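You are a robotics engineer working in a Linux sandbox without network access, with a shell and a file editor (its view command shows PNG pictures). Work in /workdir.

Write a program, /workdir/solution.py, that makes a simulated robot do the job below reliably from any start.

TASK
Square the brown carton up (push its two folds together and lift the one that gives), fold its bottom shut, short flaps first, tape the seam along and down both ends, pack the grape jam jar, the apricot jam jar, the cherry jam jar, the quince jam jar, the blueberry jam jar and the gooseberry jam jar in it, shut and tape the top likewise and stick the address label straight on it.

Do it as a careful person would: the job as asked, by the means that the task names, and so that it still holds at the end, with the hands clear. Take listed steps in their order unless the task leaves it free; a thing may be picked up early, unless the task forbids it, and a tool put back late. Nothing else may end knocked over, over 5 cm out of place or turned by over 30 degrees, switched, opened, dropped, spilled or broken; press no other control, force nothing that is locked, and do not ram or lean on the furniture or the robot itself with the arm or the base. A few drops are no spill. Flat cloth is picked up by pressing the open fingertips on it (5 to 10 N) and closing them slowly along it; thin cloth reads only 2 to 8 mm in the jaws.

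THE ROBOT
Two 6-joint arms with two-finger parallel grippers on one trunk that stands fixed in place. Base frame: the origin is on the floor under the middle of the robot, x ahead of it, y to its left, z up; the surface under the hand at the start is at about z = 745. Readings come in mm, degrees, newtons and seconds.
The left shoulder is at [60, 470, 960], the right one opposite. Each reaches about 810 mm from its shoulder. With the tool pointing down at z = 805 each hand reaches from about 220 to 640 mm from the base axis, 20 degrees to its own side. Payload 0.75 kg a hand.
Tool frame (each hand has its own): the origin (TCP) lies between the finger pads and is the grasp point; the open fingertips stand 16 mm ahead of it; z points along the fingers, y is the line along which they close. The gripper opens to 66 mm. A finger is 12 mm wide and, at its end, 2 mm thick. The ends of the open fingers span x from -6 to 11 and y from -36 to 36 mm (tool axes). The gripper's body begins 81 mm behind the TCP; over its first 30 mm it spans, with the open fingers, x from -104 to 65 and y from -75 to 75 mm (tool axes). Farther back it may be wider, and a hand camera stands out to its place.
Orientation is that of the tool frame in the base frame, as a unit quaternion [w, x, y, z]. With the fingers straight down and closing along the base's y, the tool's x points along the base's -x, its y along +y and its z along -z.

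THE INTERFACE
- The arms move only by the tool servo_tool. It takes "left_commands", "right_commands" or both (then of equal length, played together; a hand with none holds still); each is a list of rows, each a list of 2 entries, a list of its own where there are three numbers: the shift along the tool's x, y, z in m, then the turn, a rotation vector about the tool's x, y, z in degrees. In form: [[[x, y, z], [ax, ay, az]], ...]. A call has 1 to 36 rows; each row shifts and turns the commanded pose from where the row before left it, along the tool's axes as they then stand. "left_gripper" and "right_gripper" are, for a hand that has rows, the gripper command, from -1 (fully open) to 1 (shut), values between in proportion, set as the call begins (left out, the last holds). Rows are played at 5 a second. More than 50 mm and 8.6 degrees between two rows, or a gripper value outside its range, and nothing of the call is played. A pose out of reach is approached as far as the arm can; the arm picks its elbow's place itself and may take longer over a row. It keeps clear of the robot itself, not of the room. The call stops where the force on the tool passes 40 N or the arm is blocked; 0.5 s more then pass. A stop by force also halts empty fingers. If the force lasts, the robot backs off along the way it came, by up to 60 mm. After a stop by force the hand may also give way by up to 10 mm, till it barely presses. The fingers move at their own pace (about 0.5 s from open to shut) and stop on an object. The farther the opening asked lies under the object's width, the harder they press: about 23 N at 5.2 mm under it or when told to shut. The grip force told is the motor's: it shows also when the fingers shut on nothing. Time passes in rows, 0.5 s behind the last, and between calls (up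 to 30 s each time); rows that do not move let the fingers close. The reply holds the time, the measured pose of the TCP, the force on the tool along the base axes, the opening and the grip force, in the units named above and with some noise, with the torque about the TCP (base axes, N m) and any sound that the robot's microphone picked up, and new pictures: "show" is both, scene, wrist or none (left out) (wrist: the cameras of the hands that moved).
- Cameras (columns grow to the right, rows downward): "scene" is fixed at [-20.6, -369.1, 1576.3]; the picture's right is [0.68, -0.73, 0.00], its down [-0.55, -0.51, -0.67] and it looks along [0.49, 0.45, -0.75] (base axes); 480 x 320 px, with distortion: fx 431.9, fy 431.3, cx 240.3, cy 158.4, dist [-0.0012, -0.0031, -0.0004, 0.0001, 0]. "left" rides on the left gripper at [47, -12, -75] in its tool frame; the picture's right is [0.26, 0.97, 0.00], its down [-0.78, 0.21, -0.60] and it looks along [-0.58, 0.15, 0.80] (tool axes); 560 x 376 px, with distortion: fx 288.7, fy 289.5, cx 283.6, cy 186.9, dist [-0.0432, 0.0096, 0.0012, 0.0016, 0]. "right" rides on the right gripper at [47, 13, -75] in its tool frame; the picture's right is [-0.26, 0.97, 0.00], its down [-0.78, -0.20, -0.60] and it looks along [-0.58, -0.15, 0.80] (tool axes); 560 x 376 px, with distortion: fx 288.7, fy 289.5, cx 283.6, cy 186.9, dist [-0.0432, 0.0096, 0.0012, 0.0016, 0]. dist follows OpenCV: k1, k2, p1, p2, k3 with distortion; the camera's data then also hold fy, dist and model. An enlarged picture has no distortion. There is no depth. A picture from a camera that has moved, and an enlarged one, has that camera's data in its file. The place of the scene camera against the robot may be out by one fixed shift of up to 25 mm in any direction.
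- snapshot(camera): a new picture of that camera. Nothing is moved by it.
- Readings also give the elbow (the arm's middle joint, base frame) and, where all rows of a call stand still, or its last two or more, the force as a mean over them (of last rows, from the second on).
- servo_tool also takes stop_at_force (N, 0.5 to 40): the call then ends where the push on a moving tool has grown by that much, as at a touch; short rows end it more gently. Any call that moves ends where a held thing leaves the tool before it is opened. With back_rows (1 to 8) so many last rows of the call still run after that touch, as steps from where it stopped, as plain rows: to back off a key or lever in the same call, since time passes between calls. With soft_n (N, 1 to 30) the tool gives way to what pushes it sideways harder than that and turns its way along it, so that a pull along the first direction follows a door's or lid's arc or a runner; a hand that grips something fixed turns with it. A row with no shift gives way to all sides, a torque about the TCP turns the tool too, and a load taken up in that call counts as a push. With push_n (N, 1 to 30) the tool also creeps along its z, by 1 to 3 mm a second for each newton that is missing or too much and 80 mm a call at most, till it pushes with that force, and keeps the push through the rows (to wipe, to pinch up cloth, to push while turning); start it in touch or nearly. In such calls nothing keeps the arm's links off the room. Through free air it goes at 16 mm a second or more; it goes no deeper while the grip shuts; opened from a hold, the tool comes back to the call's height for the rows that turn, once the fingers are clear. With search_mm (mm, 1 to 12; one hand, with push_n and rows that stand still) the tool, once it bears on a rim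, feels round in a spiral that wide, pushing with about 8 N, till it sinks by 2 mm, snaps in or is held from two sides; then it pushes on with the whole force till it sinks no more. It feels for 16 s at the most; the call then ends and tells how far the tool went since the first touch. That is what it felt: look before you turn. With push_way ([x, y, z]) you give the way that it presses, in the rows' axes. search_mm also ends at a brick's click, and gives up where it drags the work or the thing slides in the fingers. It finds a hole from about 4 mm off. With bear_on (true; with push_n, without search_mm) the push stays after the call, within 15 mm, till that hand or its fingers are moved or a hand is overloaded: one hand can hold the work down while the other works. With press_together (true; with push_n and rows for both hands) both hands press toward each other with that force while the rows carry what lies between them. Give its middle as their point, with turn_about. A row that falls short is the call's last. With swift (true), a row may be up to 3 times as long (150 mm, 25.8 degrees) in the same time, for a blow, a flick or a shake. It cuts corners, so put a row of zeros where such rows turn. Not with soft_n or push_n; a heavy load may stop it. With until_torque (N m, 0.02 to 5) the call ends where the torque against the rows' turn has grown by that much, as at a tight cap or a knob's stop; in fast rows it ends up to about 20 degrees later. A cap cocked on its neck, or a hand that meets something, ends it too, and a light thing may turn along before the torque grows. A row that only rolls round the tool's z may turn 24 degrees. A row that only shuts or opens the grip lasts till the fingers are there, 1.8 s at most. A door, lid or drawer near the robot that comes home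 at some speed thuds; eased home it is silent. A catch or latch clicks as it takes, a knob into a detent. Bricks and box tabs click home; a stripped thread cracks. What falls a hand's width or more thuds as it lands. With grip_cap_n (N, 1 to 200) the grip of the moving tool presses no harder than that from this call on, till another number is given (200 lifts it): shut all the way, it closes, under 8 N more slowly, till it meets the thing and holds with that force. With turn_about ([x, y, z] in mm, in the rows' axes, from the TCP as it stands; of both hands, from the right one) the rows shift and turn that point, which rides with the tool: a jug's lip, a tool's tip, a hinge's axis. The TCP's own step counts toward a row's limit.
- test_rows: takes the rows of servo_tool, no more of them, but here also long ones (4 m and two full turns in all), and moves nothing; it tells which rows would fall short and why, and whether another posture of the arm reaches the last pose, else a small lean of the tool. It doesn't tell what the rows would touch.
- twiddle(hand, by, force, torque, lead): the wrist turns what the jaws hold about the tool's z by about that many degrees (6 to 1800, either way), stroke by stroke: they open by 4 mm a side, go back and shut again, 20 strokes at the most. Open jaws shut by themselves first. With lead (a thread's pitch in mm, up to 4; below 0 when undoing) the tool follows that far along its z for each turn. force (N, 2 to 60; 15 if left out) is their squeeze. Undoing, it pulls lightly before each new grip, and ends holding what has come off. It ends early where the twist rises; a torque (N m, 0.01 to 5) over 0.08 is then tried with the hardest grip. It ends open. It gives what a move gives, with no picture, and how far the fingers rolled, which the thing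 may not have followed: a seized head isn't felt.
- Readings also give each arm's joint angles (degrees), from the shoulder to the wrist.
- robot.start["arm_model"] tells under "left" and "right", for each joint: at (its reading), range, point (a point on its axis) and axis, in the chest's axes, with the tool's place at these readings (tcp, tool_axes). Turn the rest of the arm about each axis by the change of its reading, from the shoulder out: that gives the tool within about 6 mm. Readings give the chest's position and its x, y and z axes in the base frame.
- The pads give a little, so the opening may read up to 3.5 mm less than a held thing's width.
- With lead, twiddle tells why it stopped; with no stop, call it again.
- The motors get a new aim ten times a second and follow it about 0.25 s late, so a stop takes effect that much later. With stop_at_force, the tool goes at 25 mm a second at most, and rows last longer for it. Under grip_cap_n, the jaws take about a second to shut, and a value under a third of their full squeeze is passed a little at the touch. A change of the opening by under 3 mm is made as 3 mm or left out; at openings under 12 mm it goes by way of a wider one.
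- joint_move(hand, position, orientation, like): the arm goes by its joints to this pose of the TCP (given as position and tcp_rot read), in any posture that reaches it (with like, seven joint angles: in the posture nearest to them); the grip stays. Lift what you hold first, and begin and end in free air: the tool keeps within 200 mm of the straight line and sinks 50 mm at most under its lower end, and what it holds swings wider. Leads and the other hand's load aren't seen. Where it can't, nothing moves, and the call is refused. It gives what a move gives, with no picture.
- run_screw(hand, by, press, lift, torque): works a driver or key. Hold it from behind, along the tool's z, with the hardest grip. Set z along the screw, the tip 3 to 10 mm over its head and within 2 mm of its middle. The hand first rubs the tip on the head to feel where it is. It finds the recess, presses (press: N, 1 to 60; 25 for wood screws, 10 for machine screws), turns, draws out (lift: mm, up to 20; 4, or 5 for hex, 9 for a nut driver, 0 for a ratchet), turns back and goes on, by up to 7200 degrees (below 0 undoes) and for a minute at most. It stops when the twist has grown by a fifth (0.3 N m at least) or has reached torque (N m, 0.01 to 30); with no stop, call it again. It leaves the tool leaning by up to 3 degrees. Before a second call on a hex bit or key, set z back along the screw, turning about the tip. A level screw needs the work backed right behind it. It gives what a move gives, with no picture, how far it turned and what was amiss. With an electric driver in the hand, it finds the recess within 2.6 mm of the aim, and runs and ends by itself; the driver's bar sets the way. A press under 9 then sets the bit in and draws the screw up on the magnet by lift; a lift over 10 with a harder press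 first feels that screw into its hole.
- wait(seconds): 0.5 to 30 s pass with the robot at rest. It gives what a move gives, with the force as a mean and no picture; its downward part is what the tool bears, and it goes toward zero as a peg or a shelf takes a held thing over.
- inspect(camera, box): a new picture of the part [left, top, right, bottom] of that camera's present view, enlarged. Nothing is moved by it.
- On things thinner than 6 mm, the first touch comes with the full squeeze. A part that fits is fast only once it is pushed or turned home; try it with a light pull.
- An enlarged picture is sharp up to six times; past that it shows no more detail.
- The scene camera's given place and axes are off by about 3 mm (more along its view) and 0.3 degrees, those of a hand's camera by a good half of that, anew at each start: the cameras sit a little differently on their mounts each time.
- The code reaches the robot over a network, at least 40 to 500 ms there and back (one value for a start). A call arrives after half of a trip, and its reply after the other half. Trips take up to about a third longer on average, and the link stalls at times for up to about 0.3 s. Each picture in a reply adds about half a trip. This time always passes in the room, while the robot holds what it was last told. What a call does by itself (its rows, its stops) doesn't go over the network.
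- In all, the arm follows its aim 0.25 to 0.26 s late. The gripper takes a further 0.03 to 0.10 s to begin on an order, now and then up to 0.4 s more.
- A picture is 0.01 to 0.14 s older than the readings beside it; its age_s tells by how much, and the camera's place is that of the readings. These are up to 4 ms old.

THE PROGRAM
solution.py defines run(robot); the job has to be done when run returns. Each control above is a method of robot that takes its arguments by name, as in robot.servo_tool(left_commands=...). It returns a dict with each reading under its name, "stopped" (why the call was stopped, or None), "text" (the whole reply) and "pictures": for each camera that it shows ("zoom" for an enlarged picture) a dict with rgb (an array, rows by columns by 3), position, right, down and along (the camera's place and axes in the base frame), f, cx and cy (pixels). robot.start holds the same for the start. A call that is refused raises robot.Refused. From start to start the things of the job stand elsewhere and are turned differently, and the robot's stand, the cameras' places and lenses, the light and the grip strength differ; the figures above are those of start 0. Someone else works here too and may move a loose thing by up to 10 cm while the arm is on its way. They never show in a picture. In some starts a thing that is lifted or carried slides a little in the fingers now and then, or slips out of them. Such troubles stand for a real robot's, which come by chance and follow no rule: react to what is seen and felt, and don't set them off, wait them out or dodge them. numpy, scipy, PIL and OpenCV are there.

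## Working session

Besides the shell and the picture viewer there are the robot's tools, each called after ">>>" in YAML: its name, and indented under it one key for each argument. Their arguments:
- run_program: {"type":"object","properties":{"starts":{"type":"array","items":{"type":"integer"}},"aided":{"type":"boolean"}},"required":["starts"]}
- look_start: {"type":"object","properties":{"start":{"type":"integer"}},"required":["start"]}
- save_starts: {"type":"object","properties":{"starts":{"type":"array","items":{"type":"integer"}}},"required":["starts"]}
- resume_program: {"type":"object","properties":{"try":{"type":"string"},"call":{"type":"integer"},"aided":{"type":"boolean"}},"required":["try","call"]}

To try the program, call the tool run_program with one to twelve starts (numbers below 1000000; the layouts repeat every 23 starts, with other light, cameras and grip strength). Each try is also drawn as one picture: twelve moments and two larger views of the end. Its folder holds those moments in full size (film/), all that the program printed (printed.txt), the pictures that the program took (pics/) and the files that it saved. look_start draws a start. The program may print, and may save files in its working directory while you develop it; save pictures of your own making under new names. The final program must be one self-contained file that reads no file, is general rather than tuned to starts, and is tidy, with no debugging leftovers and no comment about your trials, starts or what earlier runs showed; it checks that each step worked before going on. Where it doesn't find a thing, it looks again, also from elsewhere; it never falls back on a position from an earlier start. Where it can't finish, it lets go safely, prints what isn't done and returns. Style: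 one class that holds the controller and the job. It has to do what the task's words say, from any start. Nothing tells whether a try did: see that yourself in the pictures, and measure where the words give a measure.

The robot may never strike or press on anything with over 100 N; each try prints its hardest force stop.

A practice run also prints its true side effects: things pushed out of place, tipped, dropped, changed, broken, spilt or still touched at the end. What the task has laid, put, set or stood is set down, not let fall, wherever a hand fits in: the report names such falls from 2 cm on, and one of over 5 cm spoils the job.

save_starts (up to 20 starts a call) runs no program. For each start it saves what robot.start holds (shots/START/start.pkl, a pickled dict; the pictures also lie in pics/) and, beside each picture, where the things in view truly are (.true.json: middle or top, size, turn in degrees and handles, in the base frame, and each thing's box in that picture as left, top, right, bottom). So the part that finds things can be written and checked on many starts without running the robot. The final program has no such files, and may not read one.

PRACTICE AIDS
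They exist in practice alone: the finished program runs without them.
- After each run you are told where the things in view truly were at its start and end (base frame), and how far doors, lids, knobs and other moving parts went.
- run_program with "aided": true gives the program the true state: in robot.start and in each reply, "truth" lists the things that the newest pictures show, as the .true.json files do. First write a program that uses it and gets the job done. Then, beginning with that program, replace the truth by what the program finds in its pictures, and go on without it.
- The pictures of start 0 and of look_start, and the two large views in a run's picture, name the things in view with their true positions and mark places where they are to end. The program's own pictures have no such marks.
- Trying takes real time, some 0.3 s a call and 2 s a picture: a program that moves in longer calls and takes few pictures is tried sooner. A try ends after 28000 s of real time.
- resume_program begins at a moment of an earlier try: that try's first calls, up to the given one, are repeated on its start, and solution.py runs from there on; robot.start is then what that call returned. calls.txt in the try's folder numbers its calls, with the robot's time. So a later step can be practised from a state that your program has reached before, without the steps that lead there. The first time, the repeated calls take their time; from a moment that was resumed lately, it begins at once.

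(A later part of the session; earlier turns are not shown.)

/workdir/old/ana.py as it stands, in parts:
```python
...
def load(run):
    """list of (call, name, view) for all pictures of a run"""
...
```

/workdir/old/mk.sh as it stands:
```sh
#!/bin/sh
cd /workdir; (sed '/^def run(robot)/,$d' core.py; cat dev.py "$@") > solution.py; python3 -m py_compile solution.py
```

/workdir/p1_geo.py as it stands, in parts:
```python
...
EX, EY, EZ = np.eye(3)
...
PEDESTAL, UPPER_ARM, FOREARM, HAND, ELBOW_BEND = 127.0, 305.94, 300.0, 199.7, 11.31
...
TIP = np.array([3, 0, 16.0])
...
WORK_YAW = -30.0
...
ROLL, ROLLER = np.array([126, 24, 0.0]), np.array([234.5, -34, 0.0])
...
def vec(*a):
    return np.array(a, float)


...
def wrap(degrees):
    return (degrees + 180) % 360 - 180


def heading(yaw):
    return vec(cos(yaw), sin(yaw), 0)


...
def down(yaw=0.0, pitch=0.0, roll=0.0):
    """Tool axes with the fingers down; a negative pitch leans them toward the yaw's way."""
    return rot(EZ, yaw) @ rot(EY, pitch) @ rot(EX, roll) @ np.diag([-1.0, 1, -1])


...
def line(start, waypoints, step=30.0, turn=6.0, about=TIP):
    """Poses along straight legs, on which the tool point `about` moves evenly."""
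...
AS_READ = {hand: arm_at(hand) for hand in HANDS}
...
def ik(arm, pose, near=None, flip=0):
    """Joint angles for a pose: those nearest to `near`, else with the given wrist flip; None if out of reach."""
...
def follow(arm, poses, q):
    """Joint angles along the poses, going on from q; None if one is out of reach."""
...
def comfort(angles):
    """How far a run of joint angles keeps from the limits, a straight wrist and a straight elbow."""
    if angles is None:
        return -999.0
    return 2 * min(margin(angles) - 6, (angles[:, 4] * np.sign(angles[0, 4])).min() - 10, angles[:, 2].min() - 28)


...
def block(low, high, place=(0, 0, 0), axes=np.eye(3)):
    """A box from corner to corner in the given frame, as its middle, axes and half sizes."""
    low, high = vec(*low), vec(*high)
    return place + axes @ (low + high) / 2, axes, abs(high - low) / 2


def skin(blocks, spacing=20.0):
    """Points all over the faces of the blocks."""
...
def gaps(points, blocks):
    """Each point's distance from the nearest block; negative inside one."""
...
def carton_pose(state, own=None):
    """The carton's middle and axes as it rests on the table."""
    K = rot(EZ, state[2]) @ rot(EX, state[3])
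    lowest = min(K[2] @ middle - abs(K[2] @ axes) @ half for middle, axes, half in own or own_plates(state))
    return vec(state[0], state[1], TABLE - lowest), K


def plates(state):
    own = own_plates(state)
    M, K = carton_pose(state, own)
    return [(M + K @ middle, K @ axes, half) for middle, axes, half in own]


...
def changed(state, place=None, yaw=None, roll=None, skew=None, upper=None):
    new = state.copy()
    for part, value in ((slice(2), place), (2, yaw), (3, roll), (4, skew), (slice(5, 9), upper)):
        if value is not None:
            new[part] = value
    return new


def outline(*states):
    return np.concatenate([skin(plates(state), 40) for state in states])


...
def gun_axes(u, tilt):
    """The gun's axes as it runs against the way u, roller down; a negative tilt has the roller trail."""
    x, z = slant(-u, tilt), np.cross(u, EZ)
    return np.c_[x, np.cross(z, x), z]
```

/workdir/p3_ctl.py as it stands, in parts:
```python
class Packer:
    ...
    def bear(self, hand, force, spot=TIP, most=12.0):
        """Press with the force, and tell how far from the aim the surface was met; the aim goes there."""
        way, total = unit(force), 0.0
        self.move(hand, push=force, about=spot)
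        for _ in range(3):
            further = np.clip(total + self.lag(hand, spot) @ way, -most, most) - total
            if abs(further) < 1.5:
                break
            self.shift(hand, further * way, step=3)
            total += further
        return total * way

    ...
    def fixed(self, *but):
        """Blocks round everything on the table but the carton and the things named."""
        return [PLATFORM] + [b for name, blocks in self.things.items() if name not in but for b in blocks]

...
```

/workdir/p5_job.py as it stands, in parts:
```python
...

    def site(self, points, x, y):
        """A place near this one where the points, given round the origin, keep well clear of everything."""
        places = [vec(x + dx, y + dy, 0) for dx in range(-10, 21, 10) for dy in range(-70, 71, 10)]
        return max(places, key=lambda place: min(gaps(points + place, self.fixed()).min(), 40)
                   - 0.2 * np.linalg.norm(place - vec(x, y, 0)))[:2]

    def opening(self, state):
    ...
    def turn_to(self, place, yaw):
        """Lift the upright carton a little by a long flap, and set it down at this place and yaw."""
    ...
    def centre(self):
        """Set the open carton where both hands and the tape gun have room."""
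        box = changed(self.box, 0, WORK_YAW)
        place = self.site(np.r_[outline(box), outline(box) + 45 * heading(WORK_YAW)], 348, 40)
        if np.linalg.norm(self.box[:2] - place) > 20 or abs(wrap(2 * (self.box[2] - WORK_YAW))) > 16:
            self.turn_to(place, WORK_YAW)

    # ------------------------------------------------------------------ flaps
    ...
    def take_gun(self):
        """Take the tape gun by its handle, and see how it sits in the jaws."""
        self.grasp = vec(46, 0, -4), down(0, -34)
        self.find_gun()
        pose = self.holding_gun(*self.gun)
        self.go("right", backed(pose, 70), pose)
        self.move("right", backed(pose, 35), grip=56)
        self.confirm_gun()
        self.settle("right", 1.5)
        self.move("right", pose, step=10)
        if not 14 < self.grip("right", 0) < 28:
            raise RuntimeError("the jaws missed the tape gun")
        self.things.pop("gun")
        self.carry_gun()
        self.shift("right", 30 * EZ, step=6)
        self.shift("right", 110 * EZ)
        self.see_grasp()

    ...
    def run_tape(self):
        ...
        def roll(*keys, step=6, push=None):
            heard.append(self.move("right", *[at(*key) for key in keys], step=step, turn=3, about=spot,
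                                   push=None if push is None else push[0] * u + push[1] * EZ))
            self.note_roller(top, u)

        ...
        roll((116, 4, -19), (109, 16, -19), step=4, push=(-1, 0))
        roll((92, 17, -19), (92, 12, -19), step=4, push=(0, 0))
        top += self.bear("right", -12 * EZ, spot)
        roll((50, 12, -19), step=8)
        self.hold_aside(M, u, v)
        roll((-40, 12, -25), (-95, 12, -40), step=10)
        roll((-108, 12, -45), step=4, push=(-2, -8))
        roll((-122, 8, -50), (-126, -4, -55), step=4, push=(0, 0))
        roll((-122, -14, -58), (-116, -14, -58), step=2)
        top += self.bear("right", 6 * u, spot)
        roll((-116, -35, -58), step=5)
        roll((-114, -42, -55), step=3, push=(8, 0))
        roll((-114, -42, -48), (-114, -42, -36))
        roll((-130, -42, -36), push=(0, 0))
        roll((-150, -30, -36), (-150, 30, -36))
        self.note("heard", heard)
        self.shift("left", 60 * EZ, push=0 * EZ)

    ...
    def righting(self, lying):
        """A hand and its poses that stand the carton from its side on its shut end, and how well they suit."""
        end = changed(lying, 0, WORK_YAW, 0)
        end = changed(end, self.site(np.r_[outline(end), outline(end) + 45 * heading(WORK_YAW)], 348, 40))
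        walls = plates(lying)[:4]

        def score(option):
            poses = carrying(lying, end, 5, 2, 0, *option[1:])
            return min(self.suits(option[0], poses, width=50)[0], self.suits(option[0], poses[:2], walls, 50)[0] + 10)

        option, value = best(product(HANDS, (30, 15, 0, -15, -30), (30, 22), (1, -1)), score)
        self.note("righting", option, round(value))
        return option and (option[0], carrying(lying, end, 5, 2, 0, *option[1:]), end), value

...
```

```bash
            return [(corner + 40 * EZ, yaw, -25, 15), (corner, yaw, -25, 8), (corner, yaw, -25, 0),
                    (corner + 25 * EZ, yaw, -25, 0), (end - 80 * across + 80 * EZ, turned, -25, 0)] + [
                (end - 80 * (1 - t) * across + 80 * (1 - t**1.6) * EZ, turned, 15 - 25 * t, 0)
                for t in np.linspace(0, 1, 7)] + [(end, turned, -10, 4), (end + 50 * EZ, turned, -20, 20)]

        def planned(*place):
            return {hand: self.choose(hand, partial(tipping, hand), [(1,), (-1,)], keys(*place)) for hand in HANDS}

        def score(place):
            value = gaps(outline(lying(*place)), self.fixed()).min()
            if value > 0:
                value = min(value, *[found[1] for found in planned(*place).values()])
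            return min(value, self.righting(lying(*place))[1]) if value > 0 else value - 20

        places = sorted(product((380, 365, 395), range(5, 86, 20), (-60, -50, -70)),
                        key=lambda place: abs(place[0] - 380) + abs(place[1] - M[1] - 5) + 2 * abs(place[2] + 60))
        place, value = best(places, score, enough=6)
        self.note("TIP", place, round(value))
        hands, path = {hand: found[0] for hand, found in planned(*place).items()}, keys(*place)
        self.go_both(hands, path)
        self.confirm()
        for first, last, step, force in ((1, 2, 12, 0), (2, 3, 2, 7), (3, 4, 6, 7), (4, 5, 10, 7), (5, 12, 10, 7),
                                         (12, 13, 1, 0), (13, 14, 12, 0)):
            self.move_both(hands, *path[first:last], step=step, grip=66,
                           pushes={hand: -SIDE[hand] * force * heading(path[first][1]) for hand in HANDS})
            self.note_state()
        self.find_carton(lying(*place), self.box)
        if self.box[3] < 45:
            raise RuntimeError("the carton hasn't tipped")

    def right_up(self):
        found, value = self.righting(self.box)
        if value < -8:
            raise RuntimeError("no hand reaches the lying carton's flap")
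        self.carry(*found)

    # ------------------------------------------------------------------ packing

    def spread_flaps(self):
        """Bend the short flaps outward, to make room for the hand."""
        M, u, _ = self.upright()

        def rolling(way, lean, roll, angle, back=0):
            return backed(pinching(M, way, False, angle, 29, 0, lean, roll), back)

        hands = {hand: self.plan(hand, partial(rolling, -SIDE[hand] * u), product((0, -15, 15, -30, 30), (1, -1)),
                                 [(0, 60), (0,), (-25,), (-55,), (-30, 50)]) for hand in HANDS}
        self.go_both(hands, [(0, 60), (-55,)])
        self.confirm()
        self.move_both(hands, (0,), grip=44)
        self.move_both(hands, (0,), (0,), (0,), grip=0)
        self.move_both(hands, *[(-angle,) for angle in range(5, 56, 5)], pushes=dict.fromkeys(HANDS, -3 * EZ))
        self.move_both(hands, *[(-angle,) for angle in range(50, 29, -5)], pushes=dict.fromkeys(HANDS, 0 * EZ))
        self.move_both(hands, (-30,), (-30,), grip=30)
        self.move_both(hands, (-30, 55))
        self.find_carton(changed(self.box, upper=(0, -27, 0, -27)))

    def pack(self, name):
        """Lift a jar off its board and stand it in its place in the carton."""
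        along, across = SLOTS[JARS.index(name)]
        self.find_jar(name)
        others = self.fixed(name)

        def slot(height):
            M, u, v = self.upright()
            R = rot(u, 10 * across) @ rot(v, -11 * along) @ frame(-EZ, x=-across * v)
            place = M + 62 * along * u + 31 * across * v
            return tips_at(vec(*place[:2], TABLE + (7.5 if along else 3.5) + JAR_HEIGHT - 14 + height), R)

        def jar(turn, height):
            return tips_at(vec(*self.jars[name], LID_LEVEL - 14 + height), rot(EZ, turn) @ slot(0)[1])

        def poses(turn):
            return [jar(turn, 45), jar(turn, 0), jar(turn, 170), slot(170), slot(0)]

        turn, _ = best(sorted(range(-170, 181, 10), key=abs), lambda turn: self.suits("left", poses(turn), others)[0], 6)
        self.go("left", *poses(turn))
        self.grip("left", 66)
        self.confirm_jar(name)
        self.move("left", jar(turn, 20))
        self.settle("left")
        self.move("left", jar(turn, 0), step=8)
        if not 40 < self.grip("left", 0) < 56:
            raise RuntimeError(f"the jaws missed the {name} jam jar")
        self.things.pop(name)
        self.load["left"] = 0.15, vec(0, 0, 30), NO_LOAD[2]
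        self.move("left", jar(turn, 20), step=8)
        self.move("left", jar(turn, 170), slot(170), step=30)
        self.track([self.view("right")], [self.box])
        self.move("left", slot(110))
        self.settle("left")
        self.move("left", slot(15), step=12)
        self.move("left", slot(-2), step=4)
        self.load["left"] = NO_LOAD
        self.grip("left", 57)
        self.move("left", slot(150), step=15)
        self.note_jars()

    # ------------------------------------------------------------------ label

    def stick_label(self):
        """Peel the label off its feeder, lay it along the carton's top and wipe it down."""
        M, u, v = self.upright()
        line_of_label = M + (HINGE[0] + BOARD / 2) * EZ - 25 * v
        self.find_label()
        middle, way = self.label

        def taking(turn, roll, along, height):
            R = frame(slant(rot(EZ, turn) @ way, 65), x=roll * np.cross(EZ, way))
            return tips_at(middle + (along - LABEL_LENGTH / 2) * way + height * EZ, R)

        def laying(turn, roll, along, height):
            R = rot(v, 5) @ rot(EZ, yaw_of(u) - yaw_of(way)) @ taking(turn, roll, 0, 0)[1]
            return tips_at(line_of_label + along * u + height * EZ, R)

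        def wiping(roll, along, height):
            return tips_at(line_of_label + along * u + (height + 2) * EZ, frame(slant(-v, 30), y=roll * v))

        def score(option):
            poses = [taking(*option, *key) for key in ((-40, 15), (13, 0), (25, 95))]
            return min(self.suits("right", poses, self.fixed("feeder") + plates(self.box), 30)[0],
                       self.suits("right", [laying(*option, -18, 110), laying(*option, -85, 30)], width=30)[0])

        option, value = best(product((30, 15, 0, 45, -15, 60), (1, -1)), score)
        self.note("LABEL", option, round(value))
        take, lay = partial(taking, *option), partial(laying, *option)
        wipe = self.plan("left", wiping, [(1,), (-1,)], [(50, 90), (45, 0), (-50, 0)], width=0)
        self.go("right", take(-40, 15), take(13, 0), take(25, 95))
        self.move("right", take(-15, 3), step=10, grip=26)
        self.confirm_label()
        self.settle("right")
        self.move("right", take(13, 0), step=6)
        self.grip("right", 0)
        self.move("right", take(13, 15), take(16, 35), take(22, 60), take(25, 95), step=5)
        self.note_label()
        self.go("left", wipe(50, 110), wipe(45, 0), wipe(-50, 0))
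        self.move("right", moved(take(25, 95), 40 * EZ), lay(-18, 110), lay(-18, 80))
        self.move("right", *[lay(*key) for key in ((-18, 62), (-27, 50), (-36, 36), (-41, 24))], step=5)
        self.move("left", wipe(45, 12), grip=0)
        self.move("left", wipe(45, -1), step=4, push=-8 * EZ)
        self.move("left", wipe(10, -1), step=8)
        self.grip("right", 14)
        self.move("right", lay(-55, 22), lay(-85, 35), step=5)
        self.shift("right", 60 * EZ - 80 * EY)
        self.move("left", wipe(-50, -1), step=8)
        self.shift("left", 100 * EZ, push=0 * EZ)
        self.note_label()

    # ------------------------------------------------------------------ the job

    def steps(self):
        return [("finding the things", self.find_things),
                ("opening the carton", self.open_up),
                ("standing it up", self.stand_up),
                ("squaring it", self.square_up),
                ("placing it", self.centre),
                ("shutting and taping its bottom", partial(self.close_end, True)),
                ("laying it on its side", self.tip_over),
                ("turning it over", self.right_up),
                ("placing it for packing", self.centre),
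                ("spreading its flaps", self.spread_flaps),
                *[(f"packing the {name} jam jar", partial(self.pack, name)) for name in JARS],
                ("shutting and taping its top", partial(self.close_end, False)),
                ("sticking the label on", self.stick_label)]
E
sed -i '/if False else None/d' p5_job.py
sed -i 's/^OPEN, SHUT = (0, 0, 0, 0), (90, 90, 90, 90)$/OPEN, SHUT = (0, 0, 0, 0), (90, 90, 90, 90)\nWORK_YAW = -30.0/' p1_geo.py
cat > dev2.py <<'E'


import pickle, traceback, copy, time, os, sys
np.set_printoptions(precision=1, suppress=True, linewidth=250)
WALLS = ('front', 'right', 'back', 'left')
def short(t): return t['name'].replace('brown carton ', '').replace(' jam jar', '')
def true_tube(T):
    """middle, axes (u, n, w) and skew from truth parts"""
    def res(x):
        K = rot(x[3:6]); u, n, w = K.T; s = u*cos(x[6]) + n*sin(x[6]); A = x[:3] - 100*u - 70*s
        P = [A, A+200*u, A+200*u+140*s, A+140*s, A]; o = []
        for k, name in enumerate(WALLS):
            d = unit(P[k+1]-P[k]); m = np.cross(w, d); c = (P[k]+P[k+1])/2 - 1.75*m
            t = T.get('brown carton' if k == 0 else name+' wall')
            if t: o += list(c - t['centre'])
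            if t and k: o += list(30*(w - t['axis'])) + [2*((180-x[6] if k == 2 else x[6]) - t['now'])]
            for e, sg in (('bottom', 1), ('top', -1)):
                t = T.get(f'{name} {e} flap')
                if t:
                    pv = c + sg*HINGE[k % 2]*w
                    o += list(pv - t['pivot']) + list(.5*(pv + 35.5*(sg*w*cos(t['now']) + m*sin(t['now'])) - t['centre'])) + list(30*(-sg*d - t['axis']))
        return np.array(o)
    if len(res(np.zeros(7))) < 15: return None
    for v in ([90,0,0], [0,0,0], [180,0,0], [-90,0,0], [0,0,120], [0,170,0], [60,60,60]):
        s = least_squares(res, np.r_[350, 0, 800, v, 60], max_nfev=60)
        if np.sqrt(np.mean(s.fun**2)) < 1.5: return s.x[:3], rot(s.x[3:6]), s.x[6]
def true_state(T, guess):
    fit = true_tube(T)
    if fit is None: return None
    M, K, th = fit; G = rot(EZ, guess[2]) @ rot(EX, guess[3]); out = []
    for S, order, flip in (((1,1,1), (0,1,2,3), 0), ((-1,-1,1), (2,3,0,1), 0), ((1,-1,-1), (2,1,0,3), 1), ((-1,1,-1), (0,3,2,1), 1)):
        A = K*S; yaw = yaw_of(A[:, 0]); roll = np.degrees(np.arctan2(A[2, 1], A[2, 2]))
        fl = [T.get(f'{WALLS[k]} {e} flap', {}).get('now', guess[5+4*i+j]) for i, e in enumerate(('top', 'bottom') if flip else ('bottom', 'top')) for j, k in enumerate(order)]
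        out.append((np.trace(G.T @ A), vec(*M[:2], guess[2]+wrap(yaw-guess[2]), roll, 180-th if flip else th, *fl), M[2], np.degrees(np.arcsin(A[2, 0]))))
    return max(out, key=lambda o: o[0])[1:]
def fmt(s): return ' '.join(f'{x:.0f}' for x in s[:2]) + ' y%.1f r%.0f k%.1f [' % tuple(s[2:5]) + ' '.join(f'{x:.0f}' for x in s[5:9]) + '|' + ' '.join(f'{x:.0f}' for x in s[9:]) + ']'
class Dev(Packer):
    SKIP = ('robot', 'last', 'f', 'LOG', 'ST', 'n', 'DATA', 'fresh', 't0')
    def __init__(s, robot):
        s.f = open('log.txt', 'w'); s.LOG = []; s.ST = {}; s.n = 0; s.T = {}; s.fresh = {}; s.DATA = []; s.stage = ''; s.quiet = 0; s.t0 = time.time()
        s.dry = getattr(robot, 'dry', False)
        super().__init__(robot); s.absorb(robot.start)
        if 'RESUME' in globals() and not s.dry:
            s.n, S = pickle.load(open('/workdir/runs/'+RESUME[0]+'/st.pkl', 'rb'))[RESUME[1]]; s.__dict__.update(S)
    def absorb(s, r):
        if r.get('truth') is not None and r.get('pictures'):
            s.fresh = {short(t): t for t in r['truth']}; s.T.update(s.fresh)
    def mark(s, name):
        s.ST[name] = (s.n, copy.deepcopy({k: v for k, v in s.__dict__.items() if k not in s.SKIP and not callable(v)}))
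        pickle.dump(s.ST, open('st.pkl', 'wb')); s.note('MARK', name, 'call', s.n, 't%.0f' % s.last['t'], 'cpu%.0f' % time.process_time())
    def note(s, *a):
        if a[0] != 'choose' or not s.quiet: print(*a, file=s.f, flush=True)
    def opening(s, *a):
        s.quiet += 1; r = super().opening(*a); s.quiet -= 1; return r
    def choose(s, *a, **k):
        s.quiet += 1; r = super().choose(*a, **k); s.quiet -= 1; return r
    def plan(s, hand, *a, **k):
        maker, value = s.choose(hand, *a, **k)
        if value < 8: s.note('  PLAN', hand, sys._getframe(1).f_code.co_name, round(value), [x for x in maker.args if np.ndim(x) == 0])
        if value < -8: raise RuntimeError(f"the {hand} hand has no room")
        return maker
    def call(s, tool, **a):
        r = super().call(tool, **a); s.n += 1; s.absorb(r)
        if tool in ('servo_tool', 'joint_move') and not s.dry:
            hands = [h for h in HANDS if h+'_commands' in a or a.get('hand') == h]
            o = f"{s.n} {sys._getframe(1).f_code.co_name[0]}{s.where()}"
            for h in hands: o += f" |{h[0]} {s.measured(h)[0].round()} e{s.lag(h).round(1)} F{np.array(r[h+'_ft_force']).round()} w{r[h+'_gripper_width']:.0f}"
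            if r.get('stopped'): o += ' STOP ' + r['stopped'][:130]
            if r.get('heard'): o += ' HEARD ' + str(r['heard'])
            s.note('.' + ' '.join(o.replace('. ', ' ').replace('.]', ']').replace('-0 ', '0 ').replace('-0]', '0]').split()).replace('[ ', '['))
        return r
    def where(s):
        f = sys._getframe(2)
        while f.f_code.co_name in ('play', 'move', 'swing', 'go', 'shift', 'grip', 'move_both', 'go_both', 'call', 'roll'): f = f.f_back
        return f' {f.f_code.co_name}:{f.f_lineno}'
    def view(s, hand):
        if s.dry: return {'hand': hand}
        v = super().view(hand); v['truth'] = s.fresh; v['n'] = s.n; v['arms'] = {h: (s.arm[h], s.read_joints(h)+s.errors[h][:6], s.last[h+'_gripper_width']) for h in HANDS}
        return v
    def scene(s):
        s.call('snapshot', camera='scene'); return s.fresh
    def keep(s, kind, views, **k):
        s.DATA.append(dict(kind=kind, stage=s.stage, n=s.n, views=[{**v, 'rgb': cv2.imencode('.png', v['rgb'])[1], 'clear': None} for v in views], things=copy.deepcopy(s.things), **k))
    def truth_of(s, views):
        T = {}
        for v in views: T.update(v['truth'])
        return T
    def true_box(s, views, guesses):
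        T = {**s.scene(), **s.truth_of(views)}
        out = [(true_state(T, g), g) for g in guesses]
        if out[0][0] is None: return None
        return min(out, key=lambda o: abs(o[0][0]-o[1])[2:].sum())[0][0]
    def track(s, views, guesses):
        if s.dry: s.box = guesses[0]; return
        true = s.true_box(views, guesses)
        s.keep('carton', views, guesses=list(guesses), true=true, by=sys._getframe(1).f_code.co_name)
        if true is None: s.note('  NO TRUTH'); s.box = guesses[0]; return
        s.note('  BOX', fmt(true), ' guess', fmt(guesses[0]) if abs(true-guesses[0]).max() > 2 else 'same')
        s.box = true.copy(); s.box[3] = 90*round(true[3]/90)
    def note_state(s):
        if s.dry: return
        t = true_state(s.scene(), s.box); s.note('  state', 'none' if t is None else fmt(t[0]) + ' z%.0f p%.0f' % (t[1]-TABLE, t[2]))
    def truth_things(s):
        T = s.T; f = lambda t: (vec(*t['centre'][:2], TABLE), rot(EZ, t['yaw']))
        s.things = {}
        for k, name in (('feeder', 'label feeder'), ('board', 'jam jar board')):
            a, b, c = T[name]['size']; s.things[k] = [block((-a/2, -b/2, 0), (a/2, b/2, c+(k == 'feeder')), *f(T[name]))]
        s.true_label(); s.things['feeder'].append(block((-57, -38, -4), (57, 38, 4), s.label[0], rot(EZ, yaw_of(s.label[1]))))
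        t = T['jam parcel leaflet']; A = rot(EZ, t['yaw']+90)
        s.things['leaflet'] = [block((0, -210, 0), (20, 210, 282), vec(*t['centre'][:2], TABLE) - 96*A[:, 0], A @ rot(EY, 20))]
        for n in JARS: s.true_jar(n)
        s.true_gun(); s.gun_home = s.gun
    def true_label(s):
        t = s.T['address label']; s.label = vec(*t['centre'][:2], LABEL_LEVEL), heading(t['yaw']+90)
    def true_jar(s, n):
        s.jars[n] = vec(*s.T[n]['centre'][:2]); s.things[n] = [block((-23, -23, 0), (23, 23, 67), vec(*s.jars[n], TABLE))]
    def true_gun(s):
        t = s.T['red tape gun']; s.lay_gun(vec(*t['handles'][0][:2], GUN_LEVEL), rot(EZ, t['yaw']))
    def find_things(s):
        views = s.survey()
        if not s.dry:
            s.keep('survey', views); s.calibrate(views); s.keep('calibrated', [], errors=copy.deepcopy(s.errors), true=dict(s.T))
        s.truth_things()
        t = s.T['inside']; c = vec(*t['top']) + rot(EZ, t['yaw']) @ vec(70, 42, 0)
        s.find_carton(carton(c[0], c[1], t['yaw'], 90, 2))
    def find_gun(s):
        v = s.look('right', s.gun[0] + s.gun[1] @ vec(90, 10, 0), yaw_of(s.gun[1][:, 0]) + vec(0, 20, -20), (75, 66), (300, 330))
        if not s.dry: s.keep('gun', [v], guess=s.gun, true=s.T['red tape gun']); s.true_gun()
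    def confirm_gun(s):
        v = s.view('right')
        if not s.dry: s.keep('gun_near', [v], guess=s.gun, true=s.T['red tape gun'])
    def see_grasp(s):
        v = s.view('right')
        if s.dry: s.grasp = vec(47, 0, -3), down(0, -41)
        else:
            g = s.T['red tape gun']; p, R = s.measured('right'); H = (vec(*g['handles'][0])-p) @ R; C = (vec(*g['centre'])-p) @ R; d = s.grasp[1] @ (C-H)
            droop = np.degrees(np.arctan2(-d[2], d[0])); gR = down(0, -34-droop); s.grasp = -gR @ H, gR; s.note('  droop', round(droop, 1), s.grasp[0], d)
            s.keep('grasp', [v], true=g, grasp=s.grasp, pose=(p, R))
        s.carry_gun()
    def note_roller(s, top, u):
        if s.dry: return
        g = s.scene().get('red tape gun')
        if not g: return
        H, C = vec(*g['handles'][0]), vec(*g['centre']); p, R = s.measured('right'); Z = R @ s.grasp[1].T @ EZ; d = unit(C-H); Z = unit(Z-d*(d@Z))
        X = rot(Z, -10.4) @ d; P = C + 141.5*X - 51*np.cross(Z, X); A = np.c_[u, np.cross(EZ, u), EZ]; P0 = p + R @ s.grasp[1].T @ (ROLLER - s.grasp[0])
        t = true_state(s.fresh, s.box); T = top if t is None else vec(*t[0][:2], t[1]+50.25)
        s.note('    roller', ((P-T) @ A).round(), 'vs model', ((P-P0) @ A).round(), 'box', ((T-top) @ A).round())
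    def find_jar(s, name):
        if not s.dry: s.true_jar(name)
    def confirm_jar(s, name):
        v = s.view('left')
        if not s.dry: s.keep('jar', [v], name=name, guess=s.jars[name], true=s.T[name]); s.true_jar(name)
    def note_jars(s):
        v = s.view('left')
        if s.dry: return
        M, u, w = s.upright(); s.keep('packed', [v], box=s.box)
        s.note('  jars', *[f"{n[:3]}{((vec(*t['centre'])-vec(*M[:2], TABLE)) @ np.c_[u, w, EZ]).round().astype(int).tolist()}t{t['tilt']}" for n, t in s.fresh.items() if n in JARS and n not in s.things])
    def find_label(s):
        v = s.look('right', s.label[0], yaw_of(s.label[1]) + vec(20, 0, 40), (70, 60), (240, 280))
        if not s.dry: s.keep('label', [v], guess=s.label, true=s.T['address label']); s.true_label()
    def confirm_label(s):
        v = s.view('right')
        if not s.dry: s.keep('label_near', [v], guess=s.label, true=s.T['address label'])
    def note_label(s):
        if s.dry: return
        v = [s.view(h) for h in HANDS]; s.scene(); L = s.T['address label']; M, u, w = s.upright(); s.keep('label_held', v, true=L, box=s.box)
        s.note('  label', ((vec(*L['centre'])-M) @ np.c_[u, w, EZ]).round(), 'yaw', round(wrap(L['yaw']+90-s.box[2])), 'tilt', L['tilt'], L['foot_top_z'])
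    def work(s):
        steps = s.steps(); first = 0; extra = []
        if 'RESUME' in globals() and not s.dry:
            first = RESUME[1]
            if isinstance(first, str): extra = [('tape', s.tape_end)]; first = 6 if first == 'shut1' else 17
        for k, (name, step) in [(-1, e) for e in extra] + list(enumerate(steps))[first:]:
            s.stage = name; s.note('==', k, name); s.mark(k)
            if k >= globals().get('UNTIL', 99): return
            step()
        for h in HANDS: s.park(h)
        s.note('DONE')
def run(robot):
    b = Dev(robot)
    try: b.work()
    except Exception as e: b.note(''.join(traceback.format_exc(limit=-5).splitlines(True)[1::2])[-700:], repr(e)); print('EXC', b.stage, e)
    pickle.dump(b.DATA, open('data.pkl', 'wb'))
    return b
E
cat > mk.sh <<'E'
#!/bin/sh
# mk.sh ["RESUME=(..)"] : dev build
cd /workdir; (cat p1_geo.py p2_img.py p3_ctl.py p4_vis.py p5_job.py dev2.py; for a in "$@"; do echo "$a"; done) > solution.py; python3 -m py_compile solution.py
E
cat > dry.py <<'E'
"""kinematic dry run of the dev build on layouts"""
import pickle,os,sys,json,glob,time,numpy as np
sys.path.insert(0,'/workdir')
import solution as S, lay
from scipy.spatial.transform import Rotation
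def truth(s):
    if os.path.exists(f'/workdir/truth/{s}.pkl'): return pickle.load(open(f'/workdir/truth/{s}.pkl','rb'))
    T={}
    for f in glob.glob(f'/workdir/shots/{s}/pics/*.true.json'):
        for t in json.load(open(f))['things']: T[S.short(t)]=t
    L=lay.layout(s)
    T.setdefault('label feeder',dict(centre=L['feeder'][0],yaw=L['feeder'][1],size=[120,118,75]))
    T.setdefault('jam jar board',dict(centre=L['board'][0],yaw=L['board'][1],size=[270,180,10]))
    T.setdefault('jam parcel leaflet',dict(centre=[700,0],yaw=-90))
    T.setdefault('red tape gun',dict(handles=[[268,-425]],yaw=-7))
    for n in S.JARS: T.setdefault(n,dict(centre=L['J'][0]))
    return T
class Fake:
    dry=True
    class Refused(Exception): pass
    def __init__(s,k): s.start=pickle.load(open(f'/workdir/shots/{k}/start.pkl','rb')); s.r=dict(s.start); s.b=None
    def reply(s,**a):
        b=s.b
        for h in S.HANDS:
            p,R=S.fk(S.AS_READ[h],b.q[h]); x,y,z,w=Rotation.from_matrix(R).as_quat()
            s.r.update({h+'_position':p,h+'_tcp_rot':[w,x,y,z],h+'_joint angles':np.insert(b.q[h],2,0)})
            if h+'_gripper' in a: s.r[h+'_gripper_width']=max(33*(1-a[h+'_gripper']),48 if 'packing the' in b.stage else 20 if 'gun' in sys._getframe(6).f_code.co_name+sys._getframe(5).f_code.co_name else 3)
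        return dict(s.r,stopped=None,text='',pictures={})
    def __getattr__(s,k): return s.reply
def one(k):
    os.makedirs(f'/tmp/dry/{k}',exist_ok=True); os.chdir(f'/tmp/dry/{k}'); t=time.time()
    f=Fake(k); b=S.Dev(f); f.b=b; b.T=truth(k)
    try: b.work(); o='ok'
    except Exception as e:
        import traceback; b.note(traceback.format_exc()); o=f'FAIL {b.stage}: {e!r} '+'/'.join(f'{x.name}:{x.lineno}' for x in traceback.extract_tb(e.__traceback__)[2:])
    return f'{k} {o} calls {b.n} {time.time()-t:.0f}s'
if __name__=='__main__':
    from multiprocessing import Pool
    with Pool(2) as p:
        for r in p.imap(one,[int(a) for a in sys.argv[1:]] or range(23)): print(r,flush=True)
E
sed -i 's/^from core import rot,EZ/from p1_geo import rot,EZ/' lay.py; chmod +x mk.sh; ./mk.sh && OMP_NUM_THREADS=1 timeout 550 python3 dry.py 4; cat /tmp/dry/4/log.txt | cut -c1-200 | tail -50
```

```text
4 FAIL shutting and taping its bottom: RuntimeError("the right hand can't reach its place") close_end:1270/tape_end:1274/run_tape:1244/roll:1228/move:648/play:621 calls 159 6s
== 0 finding the things
MARK 0 call 0 t0 cpu0
== 1 opening the carton
MARK 1 call 26 t0 cpu0
SLIDE ((None, array([367.4,  44.8]), 1), 90, 70) 10 [387.  37.   0.] [367.4  44.8   5. ]
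table -4.0
landed -1.0
== 2 standing it up
MARK 2 call 55 t0 cpu2
== 3 squaring it
MARK 3 call 70 t0 cpu3
== 4 placing it
MARK 4 call 82 t0 cpu3
== 5 shutting and taping its bottom
MARK 5 call 92 t0 cpu3
  PLAN left shut_flaps 0 [-50, 45, -1]
MARK shut1 call 136 t0 cpu5
Traceback (most recent call last):
  File "/workdir/dry.py", line 33, in one
    try: b.work(); o='ok'
         ~~~~~~^^
  File "/workdir/solution.py", line 1643, in work
    step()
    ~~~~^^
  File "/workdir/solution.py", line 1270, in close_end
    self.tape_end()
    ~~~~~~~~~~~~~^^
  File "/workdir/solution.py", line 1274, in tape_end
    self.run_tape()
    ~~~~~~~~~~~~~^^
  File "/workdir/solution.py", line 1244, in run_tape
    roll((-122, 8, -50), (-126, -4, -55), step=4, push=(0, 0))
    ~~~~^^^^^^^^^^^^^^^^^^^^^^^^^^^^^^^^^^^^^^^^^^^^^^^^^^^^^^
  File "/workdir/solution.py", line 1228, in roll
    heard.append(self.move("right", *[at(*key) for key in keys], step=step, turn=3, about=spot,
                 ~~~~~~~~~^^^^^^^^^^^^^^^^^^^^^^^^^^^^^^^^^^^^^^^^^^^^^^^^^^^^^^^^^^^^^^^^^^^^^
  File "/workdir/solution.py", line 648, in move
    return self.play({hand: poses}, None if grip is None else {hand: grip},
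           ~~~~~~~~~^^^^^^^^^^^^^^^^^^^^^^^^^^^^^^^^^^^^^^^^^^^^^^^^^^^^^^^
  File "/workdir/solution.py", line 621, in play
    raise RuntimeError(f"the {hand} hand can't reach its place")
RuntimeError: the right hand can't reach its place
```

```bash
cd /workdir && cat > m1.py <<'E'
import numpy as np
from p1_geo import *
np.set_printoptions(precision=0,suppress=True,linewidth=200)
K=[(135,50,-19),(135,-40,-19),(116,12,-19),(50,12,-19),(-40,12,-25),(-95,12,-40),(-108,12,-45),(-126,-4,-55),(-116,-14,-58),(-114,-42,-55),(-114,-42,-36),(-150,-30,-36),(-150,30,-36)]
def path(x,y,yaw,z,pitch,K=K):
    u=heading(yaw); gp,gR=vec(47,0,-3),down(0,-pitch)
    P=[(vec(x,y,z)+a*u+h*EZ+gun_axes(u,t)@(gp-ROLLER),gun_axes(u,t)@gR) for a,h,t in K]
    P=line(P[0],P,20,5); arm=AS_READ['right']
    return max((follow(arm,P,ik(arm,P[0],flip=f)) for f in (0,1)),key=comfort)
if __name__=='__main__':
  Q=path(348,40,-30,913.75,41); print(Q[::3])
  for z in (913.75,845.5):
   for pitch in (38,46):
    print('z',z,'pitch',pitch)
    for yaw in (-20,-30,-40): print(yaw,[[round(comfort(path(x,y,yaw,z,pitch))) for y in (-20,10,40,70,100)] for x in (330,350,370)])
E
python3 m1.py
```

```text
[[ 52.  17.  64. 171. -48. -13.]
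 [ 52.  16.  75. 169. -37. -11.]
 [ 53.  16.  79. 167. -34.  -8.]
 [ 57.  16.  73. 165. -41.  -5.]
 [ 64.  16.  73. 158. -43.   4.]
 [ 71.  17.  72. 148. -47.  14.]
 [ 79.  21.  67. 141. -53.  20.]
 [ 86.  27.  62. 131. -60.  24.]
 [ 93.  35.  52. 125. -68.  24.]
 [ 97.  44.  41. 118. -75.  21.]
 [100.  53.  36. 111. -78.  20.]
 [ 98.  46.  49. 114. -71.  29.]
 [ 93.  35.  60. 124. -62.  33.]
 [ 96.  41.  43. 127. -71.  25.]]
z 913.75 pitch 38
-20 [[-121, -113, -104, -94, -82], [-120, -113, -104, -93, -81], [-121, -113, -103, -93, -80]]
-30 [[-15, -8, -2, -999, -999], [-20, -13, -7, -999, -999], [-110, -18, -12, -999, -999]]
-40 [[12, -999, -999, -999, -999], [15, -999, -999, -999, -999], [9, -999, -999, -999, -999]]
z 913.75 pitch 46
-20 [[-105, -97, -20, -17, -999], [-105, -96, -87, -20, -999], [-104, -96, -86, -74, -999]]
-30 [[-6, -1, -999, -999, -999], [-10, -5, -999, -999, -999], [-14, -9, -999, -999, -999]]
-40 [[-999, -999, -999, -999, -999], [-999, -999, -999, -999, -999], [-999, -999, -999, -999, -999]]
z 845.5 pitch 38
-20 [[-148, -139, -130, -119, -106], [-148, -139, -129, -118, -105], [-148, -139, -129, -117, -104]]
-30 [[-11, -2, 5, -999, -999], [-20, -10, -2, -6, -999], [-136, -17, -9, -3, -999]]
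-40 [[13, -999, -999, -999, -999], [10, -999, -999, -999, -999], [8, -13, -999, -999, -999]]
z 845.5 pitch 46
-20 [[-127, -118, -20, -15, -12], [-127, -118, -108, -19, -16], [-127, -117, -107, -96, -19]]
-30 [[-1, 4, -10, -999, -999], [-7, -1, 1, -999, -999], [-11, -6, -2, -999, -999]]
-40 [[-999, -999, -999, -999, -999], [-12, -999, -999, -999, -999], [-4, -999, -999, -999, -999]]
```

```bash
cd /workdir && python3 - <<'E'
import pickle
s=pickle.load(open('shots/4/start.pkl','rb'))
print([j['range'] for j in s['arm_model']['right']['joints']] if 'joints' in s['arm_model']['right'] else s['arm_model']['right'])
import glob,numpy as np
for r in sorted(glob.glob('runs/0[6-9]*/log.pkl')):
    try: L=pickle.load(open(r,'rb'))
    except Exception as e: continue
    Q=np.array([e[3][h+'_joint angles'] for e in L if 'left_position' in e[3] for h in ('left','right')])
    if len(Q) and (abs(Q[:,[4,6]]).max()>168 or Q[:,3].min()<30): print(r,abs(Q[:,4]).max(),abs(Q[:,6]).max(),Q[:,3].min())
E
grep -h -o "[^.]*out of reach[^\"]\{0,200\}" runs/0[5-9]*/calls.txt | head -3; head -c 600 runs/090_start4/calls.txt
```

```text
{'at': [66.26, 47.85, 0.0, 35.72, 0.09, 97.81, 65.7], 'range': [[-175.0, 175.0], [-104.0, 70.0], [0.0, 0.0], [2.0, 178.0], [-175.0, 175.0], [-105.0, 126.0], [-175.0, 175.0]], 'point': [[60.0, -470.0, -48.0], [60.0, -470.0, 0.0], [60.0, -470.0, 0.0], [165.6, -229.8, 157.2], [245.6, -47.9, 179.6], [285.6, 43.1, 190.8], [284.4, 40.8, 86.1]], 'axis': [[0.0, 0.0, 1.0], [-0.9154, 0.4025, 0.0], [0.0, 0.0, 0.0], [-0.9154, 0.4025, 0.0], [0.4, 0.9096, 0.1121], [-0.9155, 0.4024, 0.0015], [-0.011, -0.0213, -0.9997]], 'slides': [False, False, False, False, False, False, False], 'tcp': [283.5, 38.8, -8.9], 'tool_axes': [[-0.9999, -0.0091, 0.0104], [-0.0093, 0.9997, -0.0212],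 [-0.0102, -0.0213, -0.9997]]}
runs/062_start4/log.pkl 76.0 168.2 125.3
runs/070_start4/log.pkl 168.4 128.1 70.1
runs/072_start4/log.pkl 168.1 129.3 43.0
1 1.3 s joint_move
2 4.6 s joint_move
3 6.5 s servo_tool
4 6.9 s inspect
5 9.0 s joint_move
6 10.3 s joint_move
7 12.2 s servo_tool
8 12.7 s inspect
9 14.4 s joint_move
10 16.3 s servo_tool
11 16.7 s inspect
12 17.2 s snapshot
13 20.1 s joint_move
14 22.6 s servo_tool
15 22.9 s snapshot
16 25.6 s joint_move
17 27.6 s joint_move
18 29.5 s servo_tool
19 31.6 s servo_tool
20 34.4 s servo_tool
21 36.7 s servo_tool
22 40.2 s servo_tool
23 40.7 s snapshot
24 43.3 s joint_move
25 44.9 s joint_move
26 47.3 s joint_move
27 48.6 s joint_move
28 50.3 s servo_tool
29 50.7 s snapshot
30 54.1 s joint_move
3
```

```bash
cd /workdir && cat > m2.py <<'E'
from m1 import *
def two(x,y,yaw,z,pitch,near=-53):
    u=heading(yaw); gp,gR=vec(49,0,-6),down(0,-pitch); arm=AS_READ['right']
    P=lambda a,h,t:(vec(x,y,z)+a*u+h*EZ+gun_axes(u,t)@(gp-ROLLER),gun_axes(u,t)@gR)
    J=max(ik(arm,P(a,h,-19),vec(52,16,70,170,-40,-10))[3] for a,h in((130,-40),(116,16)))
    d=max(np.linalg.norm(p-R[:,2]*HAND-arm[1]) for p,R in [P(-126,-4,near+4),P(-116,-14,near),P(-116,-42,near)])
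    return f'{J:.0f}/{d:.0f}'
for z,x in((913.75,330),(845.5,335)):
  for pitch in (37,44):
    print('z',z,'x',x,'pitch',pitch,'  y=-20 0 20 40 60')
    for yaw in (-22,-26,-30,-34,-38): print(yaw,*[two(x,y,yaw,z,pitch) for y in (-20,0,20,40,60)])
E
python3 m2.py | tail -24
```

```text
z 913.75 x 330 pitch 37   y=-20 0 20 40 60
-22 198/477 193/496 189/514 185/532 182/551
-26 186/501 181/519 177/538 174/556 171/575
-30 173/524 169/543 167/561 165/580 164/599
-34 163/547 161/566 159/585 158/604 157/622
-38 155/570 153/589 152/608 151/627 151/646
z 913.75 x 330 pitch 44   y=-20 0 20 40 60
-22 184/501 181/520 179/538 177/556 175/575
-26 176/525 174/543 172/562 170/580 169/599
-30 169/548 167/567 166/585 165/604 164/623
-34 163/571 161/590 160/608 160/627 159/646
-38 157/594 156/613 155/631 155/650 154/669
z 845.5 x 335 pitch 37   y=-20 0 20 40 60
-22 218/456 208/475 199/494 191/513 184/532
-26 198/480 186/499 177/519 171/538 168/557
-30 168/504 164/524 161/543 159/562 158/582
-34 154/528 152/548 150/567 149/586 149/606
-38 143/552 142/571 141/591 141/610 141/630
z 845.5 x 335 pitch 44   y=-20 0 20 40 60
-22 187/479 183/498 179/517 176/536 174/555
-26 175/503 171/523 169/542 168/561 166/580
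-30 165/528 163/547 162/566 161/585 160/605
-34 158/552 156/571 155/590 155/610 154/629
-38 151/575 150/594 150/614 149/633 149/653
```

```bash
cd /workdir && python3 - <<'E'
s=open('p5_job.py').read()
s=s.replace('''        places = [vec(x + dx, y + dy, 0) for dx in range(-10, 21, 10) for dy in range(-70, 71, 10)]
        return max(places, key=lambda place: min(gaps(points + place, self.fixed()).min(), 40)
                   - 0.2 * np.linalg.norm(place - vec(x, y, 0)))[:2]
''','''        places = [vec(x + dx, y + dy, 0) for dx in range(-10, 21, 5) for dy in range(-60, 61, 5)]
        return max(places, key=lambda place: min(gaps(points + place, self.fixed()).min(), enough)
                   - 0.2 * np.linalg.norm(place - vec(x, y, 0)))[:2]

    def at_work(self, state):
        """The carton upright where both hands and the tape gun have room to work on it."""
        state = changed(state, 0, WORK_YAW, 0)
        M, K = carton_pose(state)
        gun = block((-135, -32, 0), (140, 32, 60), M, K)
        return changed(state, self.site(np.r_[outline(state), skin([gun])], 335, 5, 14))
''').replace('def site(self, points, x, y):','def site(self, points, x, y, enough=40):')
s=s.replace('''        box = changed(self.box, 0, WORK_YAW)
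        place = self.site(np.r_[outline(box), outline(box) + 45 * heading(WORK_YAW)], 348, 40)
        if np.linalg.norm(self.box[:2] - place) > 20 or abs(wrap(2 * (self.box[2] - WORK_YAW))) > 16:
            self.turn_to(place, WORK_YAW)
''','''        for _ in range(3):
            place = self.at_work(self.box)[:2]
            if np.linalg.norm(self.box[:2] - place) < 10 and abs(wrap(2 * (self.box[2] - WORK_YAW))) < 4:
                return
            self.turn_to(place, WORK_YAW)
''')
s=s.replace('''        end = changed(lying, 0, WORK_YAW, 0)
        end = changed(end, self.site(np.r_[outline(end), outline(end) + 45 * heading(WORK_YAW)], 348, 40))
        walls = plates(lying)[:4]
''','''        end, walls = self.at_work(lying), plates(lying)[:4]
''')
s=s.replace('self.grasp = vec(46, 0, -4), down(0, -34)','self.grasp = vec(48, 0, -7), down(0, -34)')
s=s.replace('(-126, -4, -55)','(-126, -4, -51)').replace('(-122, 8, -50)','(-122, 8, -48)').replace('(-122, -14, -58), (-116, -14, -58)','(-122, -14, -55), (-116, -14, -55)').replace('(-116, -35, -58)','(-116, -35, -55)').replace('(-114, -42, -55)','(-114, -42, -53)')
s=s.replace('''roll((-130, -42, -36), push=(0, 0))
        roll((-150, -30, -36), (-150, 30, -36))''','''roll((-126, -38, -36), push=(0, 0))
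        roll((-136, -10, -36), (-140, 30, -30))''')
open('p5_job.py','w').write(s)
s=open('p1_geo.py').read(); s=s.replace('WORK_YAW = -30.0','WORK_YAW = -31.5'); open('p1_geo.py','w').write(s)
E
./mk.sh && OMP_NUM_THREADS=1 timeout 550 python3 dry.py 4; grep -v MARK /tmp/dry/4/log.txt | cut -c1-200 | grep -v '^    \|^  File' | tail -40
```

```text
4 ok calls 401 11s
== 0 finding the things
== 1 opening the carton
SLIDE ((None, array([367.4,  44.8]), 1), 90, 70) 10 [387.  37.   0.] [367.4  44.8   5. ]
table -4.0
landed -1.0
== 2 standing it up
== 3 squaring it
== 4 placing it
== 5 shutting and taping its bottom
  PLAN left shut_flaps -2 [-50, 45, -1]
heard ['', '', '', '', '', '', '', '', '', '', '', '', '', '', '']
== 6 laying it on its side
righting ('left', -15, 30, 1) 23
TIP (380, 5, -60) 18
== 7 turning it over
righting ('left', -15, 30, 1) 23
== 8 placing it for packing
== 9 spreading its flaps
  PLAN left spread_flaps -5 [-30, 1]
== 10 packing the grape jam jar
== 11 packing the apricot jam jar
== 12 packing the cherry jam jar
== 13 packing the quince jam jar
== 14 packing the blueberry jam jar
== 15 packing the gooseberry jam jar
== 16 shutting and taping its top
  PLAN left shut_flaps -7 [-65, 50, -1]
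heard ['', '', '', '', '', '', '', '', '', '', '', '', '', '', '']
== 17 sticking the label on
LABEL (30, 1) 11
DONE
```

```bash
cd /workdir && OMP_NUM_THREADS=1 timeout 570 python3 dry.py | grep -v ' ok ' | cut -c1-220; cat > drysum.sh <<'E'
for k in "$@"; do echo "$k: $(grep -E 'SLIDE|PLAN|TIP|LABEL' /tmp/dry/$k/log.txt | sed 's/array//g; s/  */ /g; s/SLIDE ((\(None\|([^)]*)\), ([^)]*),/S \1/' | tr '\n' ';' | cut -c1-420)"; done
E
sh drysum.sh 0 5 6 7 9 10 19 21
```

```text
2 FAIL sticking the label on: RuntimeError("the right hand can't reach its place") stick_label:1446/move:648/play:621 calls 389 16s
5 FAIL packing the grape jam jar: TypeError('loop of ufunc does not support argument 0 of type NoneType which has no callable radians method') pack:1386/poses:1383/jar:1380/rot:55 calls 219 32s
6 FAIL opening the carton: RuntimeError('the hands have no room round the flat carton') open_up:985/lay_out:938/slide:966 calls 26 3s
7 FAIL opening the carton: RuntimeError('the hands have no room round the flat carton') open_up:985/lay_out:938/slide:966 calls 26 4s
9 FAIL opening the carton: RuntimeError('the hands have no room round the flat carton') open_up:985/lay_out:938/slide:966 calls 26 2s
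13 FAIL opening the carton: RuntimeError("the left hand can't reach its place") open_up:1007/move:648/play:621 calls 42 15s
15 FAIL opening the carton: RuntimeError('the hands have no room round the flat carton') open_up:985/lay_out:938/slide:966 calls 26 19s
19 FAIL opening the carton: RuntimeError('the hands have no room round the flat carton') open_up:985/lay_out:938/slide:966 calls 26 2s
21 FAIL opening the carton: RuntimeError('the hands have no room round the flat carton') open_up:985/lay_out:938/slide:966 calls 26 14s
0: S ([310., 15.]) 1), 90, 0) -5 [403.6 45.5 10. ] [310. 15. 5.]; PLAN left shut_flaps -2 [-50, 45, -1];TIP (380, 5, -60) 23; PLAN left spread_flaps -5 [-30, 1]; PLAN left shut_flaps -7 [-65, 50, -1];LABEL (30, -1) 12;
5: S ([320., -20.]) 0.35), 90, 70) -5 [367.1 -87.7 -3. ] [320. -20. -0.2]; PLAN left shut_flaps -1 [-50, 45, -1];TIP (380, 5, -60) 22; PLAN left spread_flaps -4 [-15, 1];
6: 
7: 
9: 
10: S None 1), 90, 110) -1 [451. 22.5 -6. ] [367.4 44.8 5. ]; PLAN left shut_flaps -2 [-50, 45, -1];TIP (380, 5, -60) 23; PLAN left spread_flaps -5 [-30, 1]; PLAN left shut_flaps -7 [-65, 50, -1];LABEL (30, 1) 11;
19: 
21: 
```

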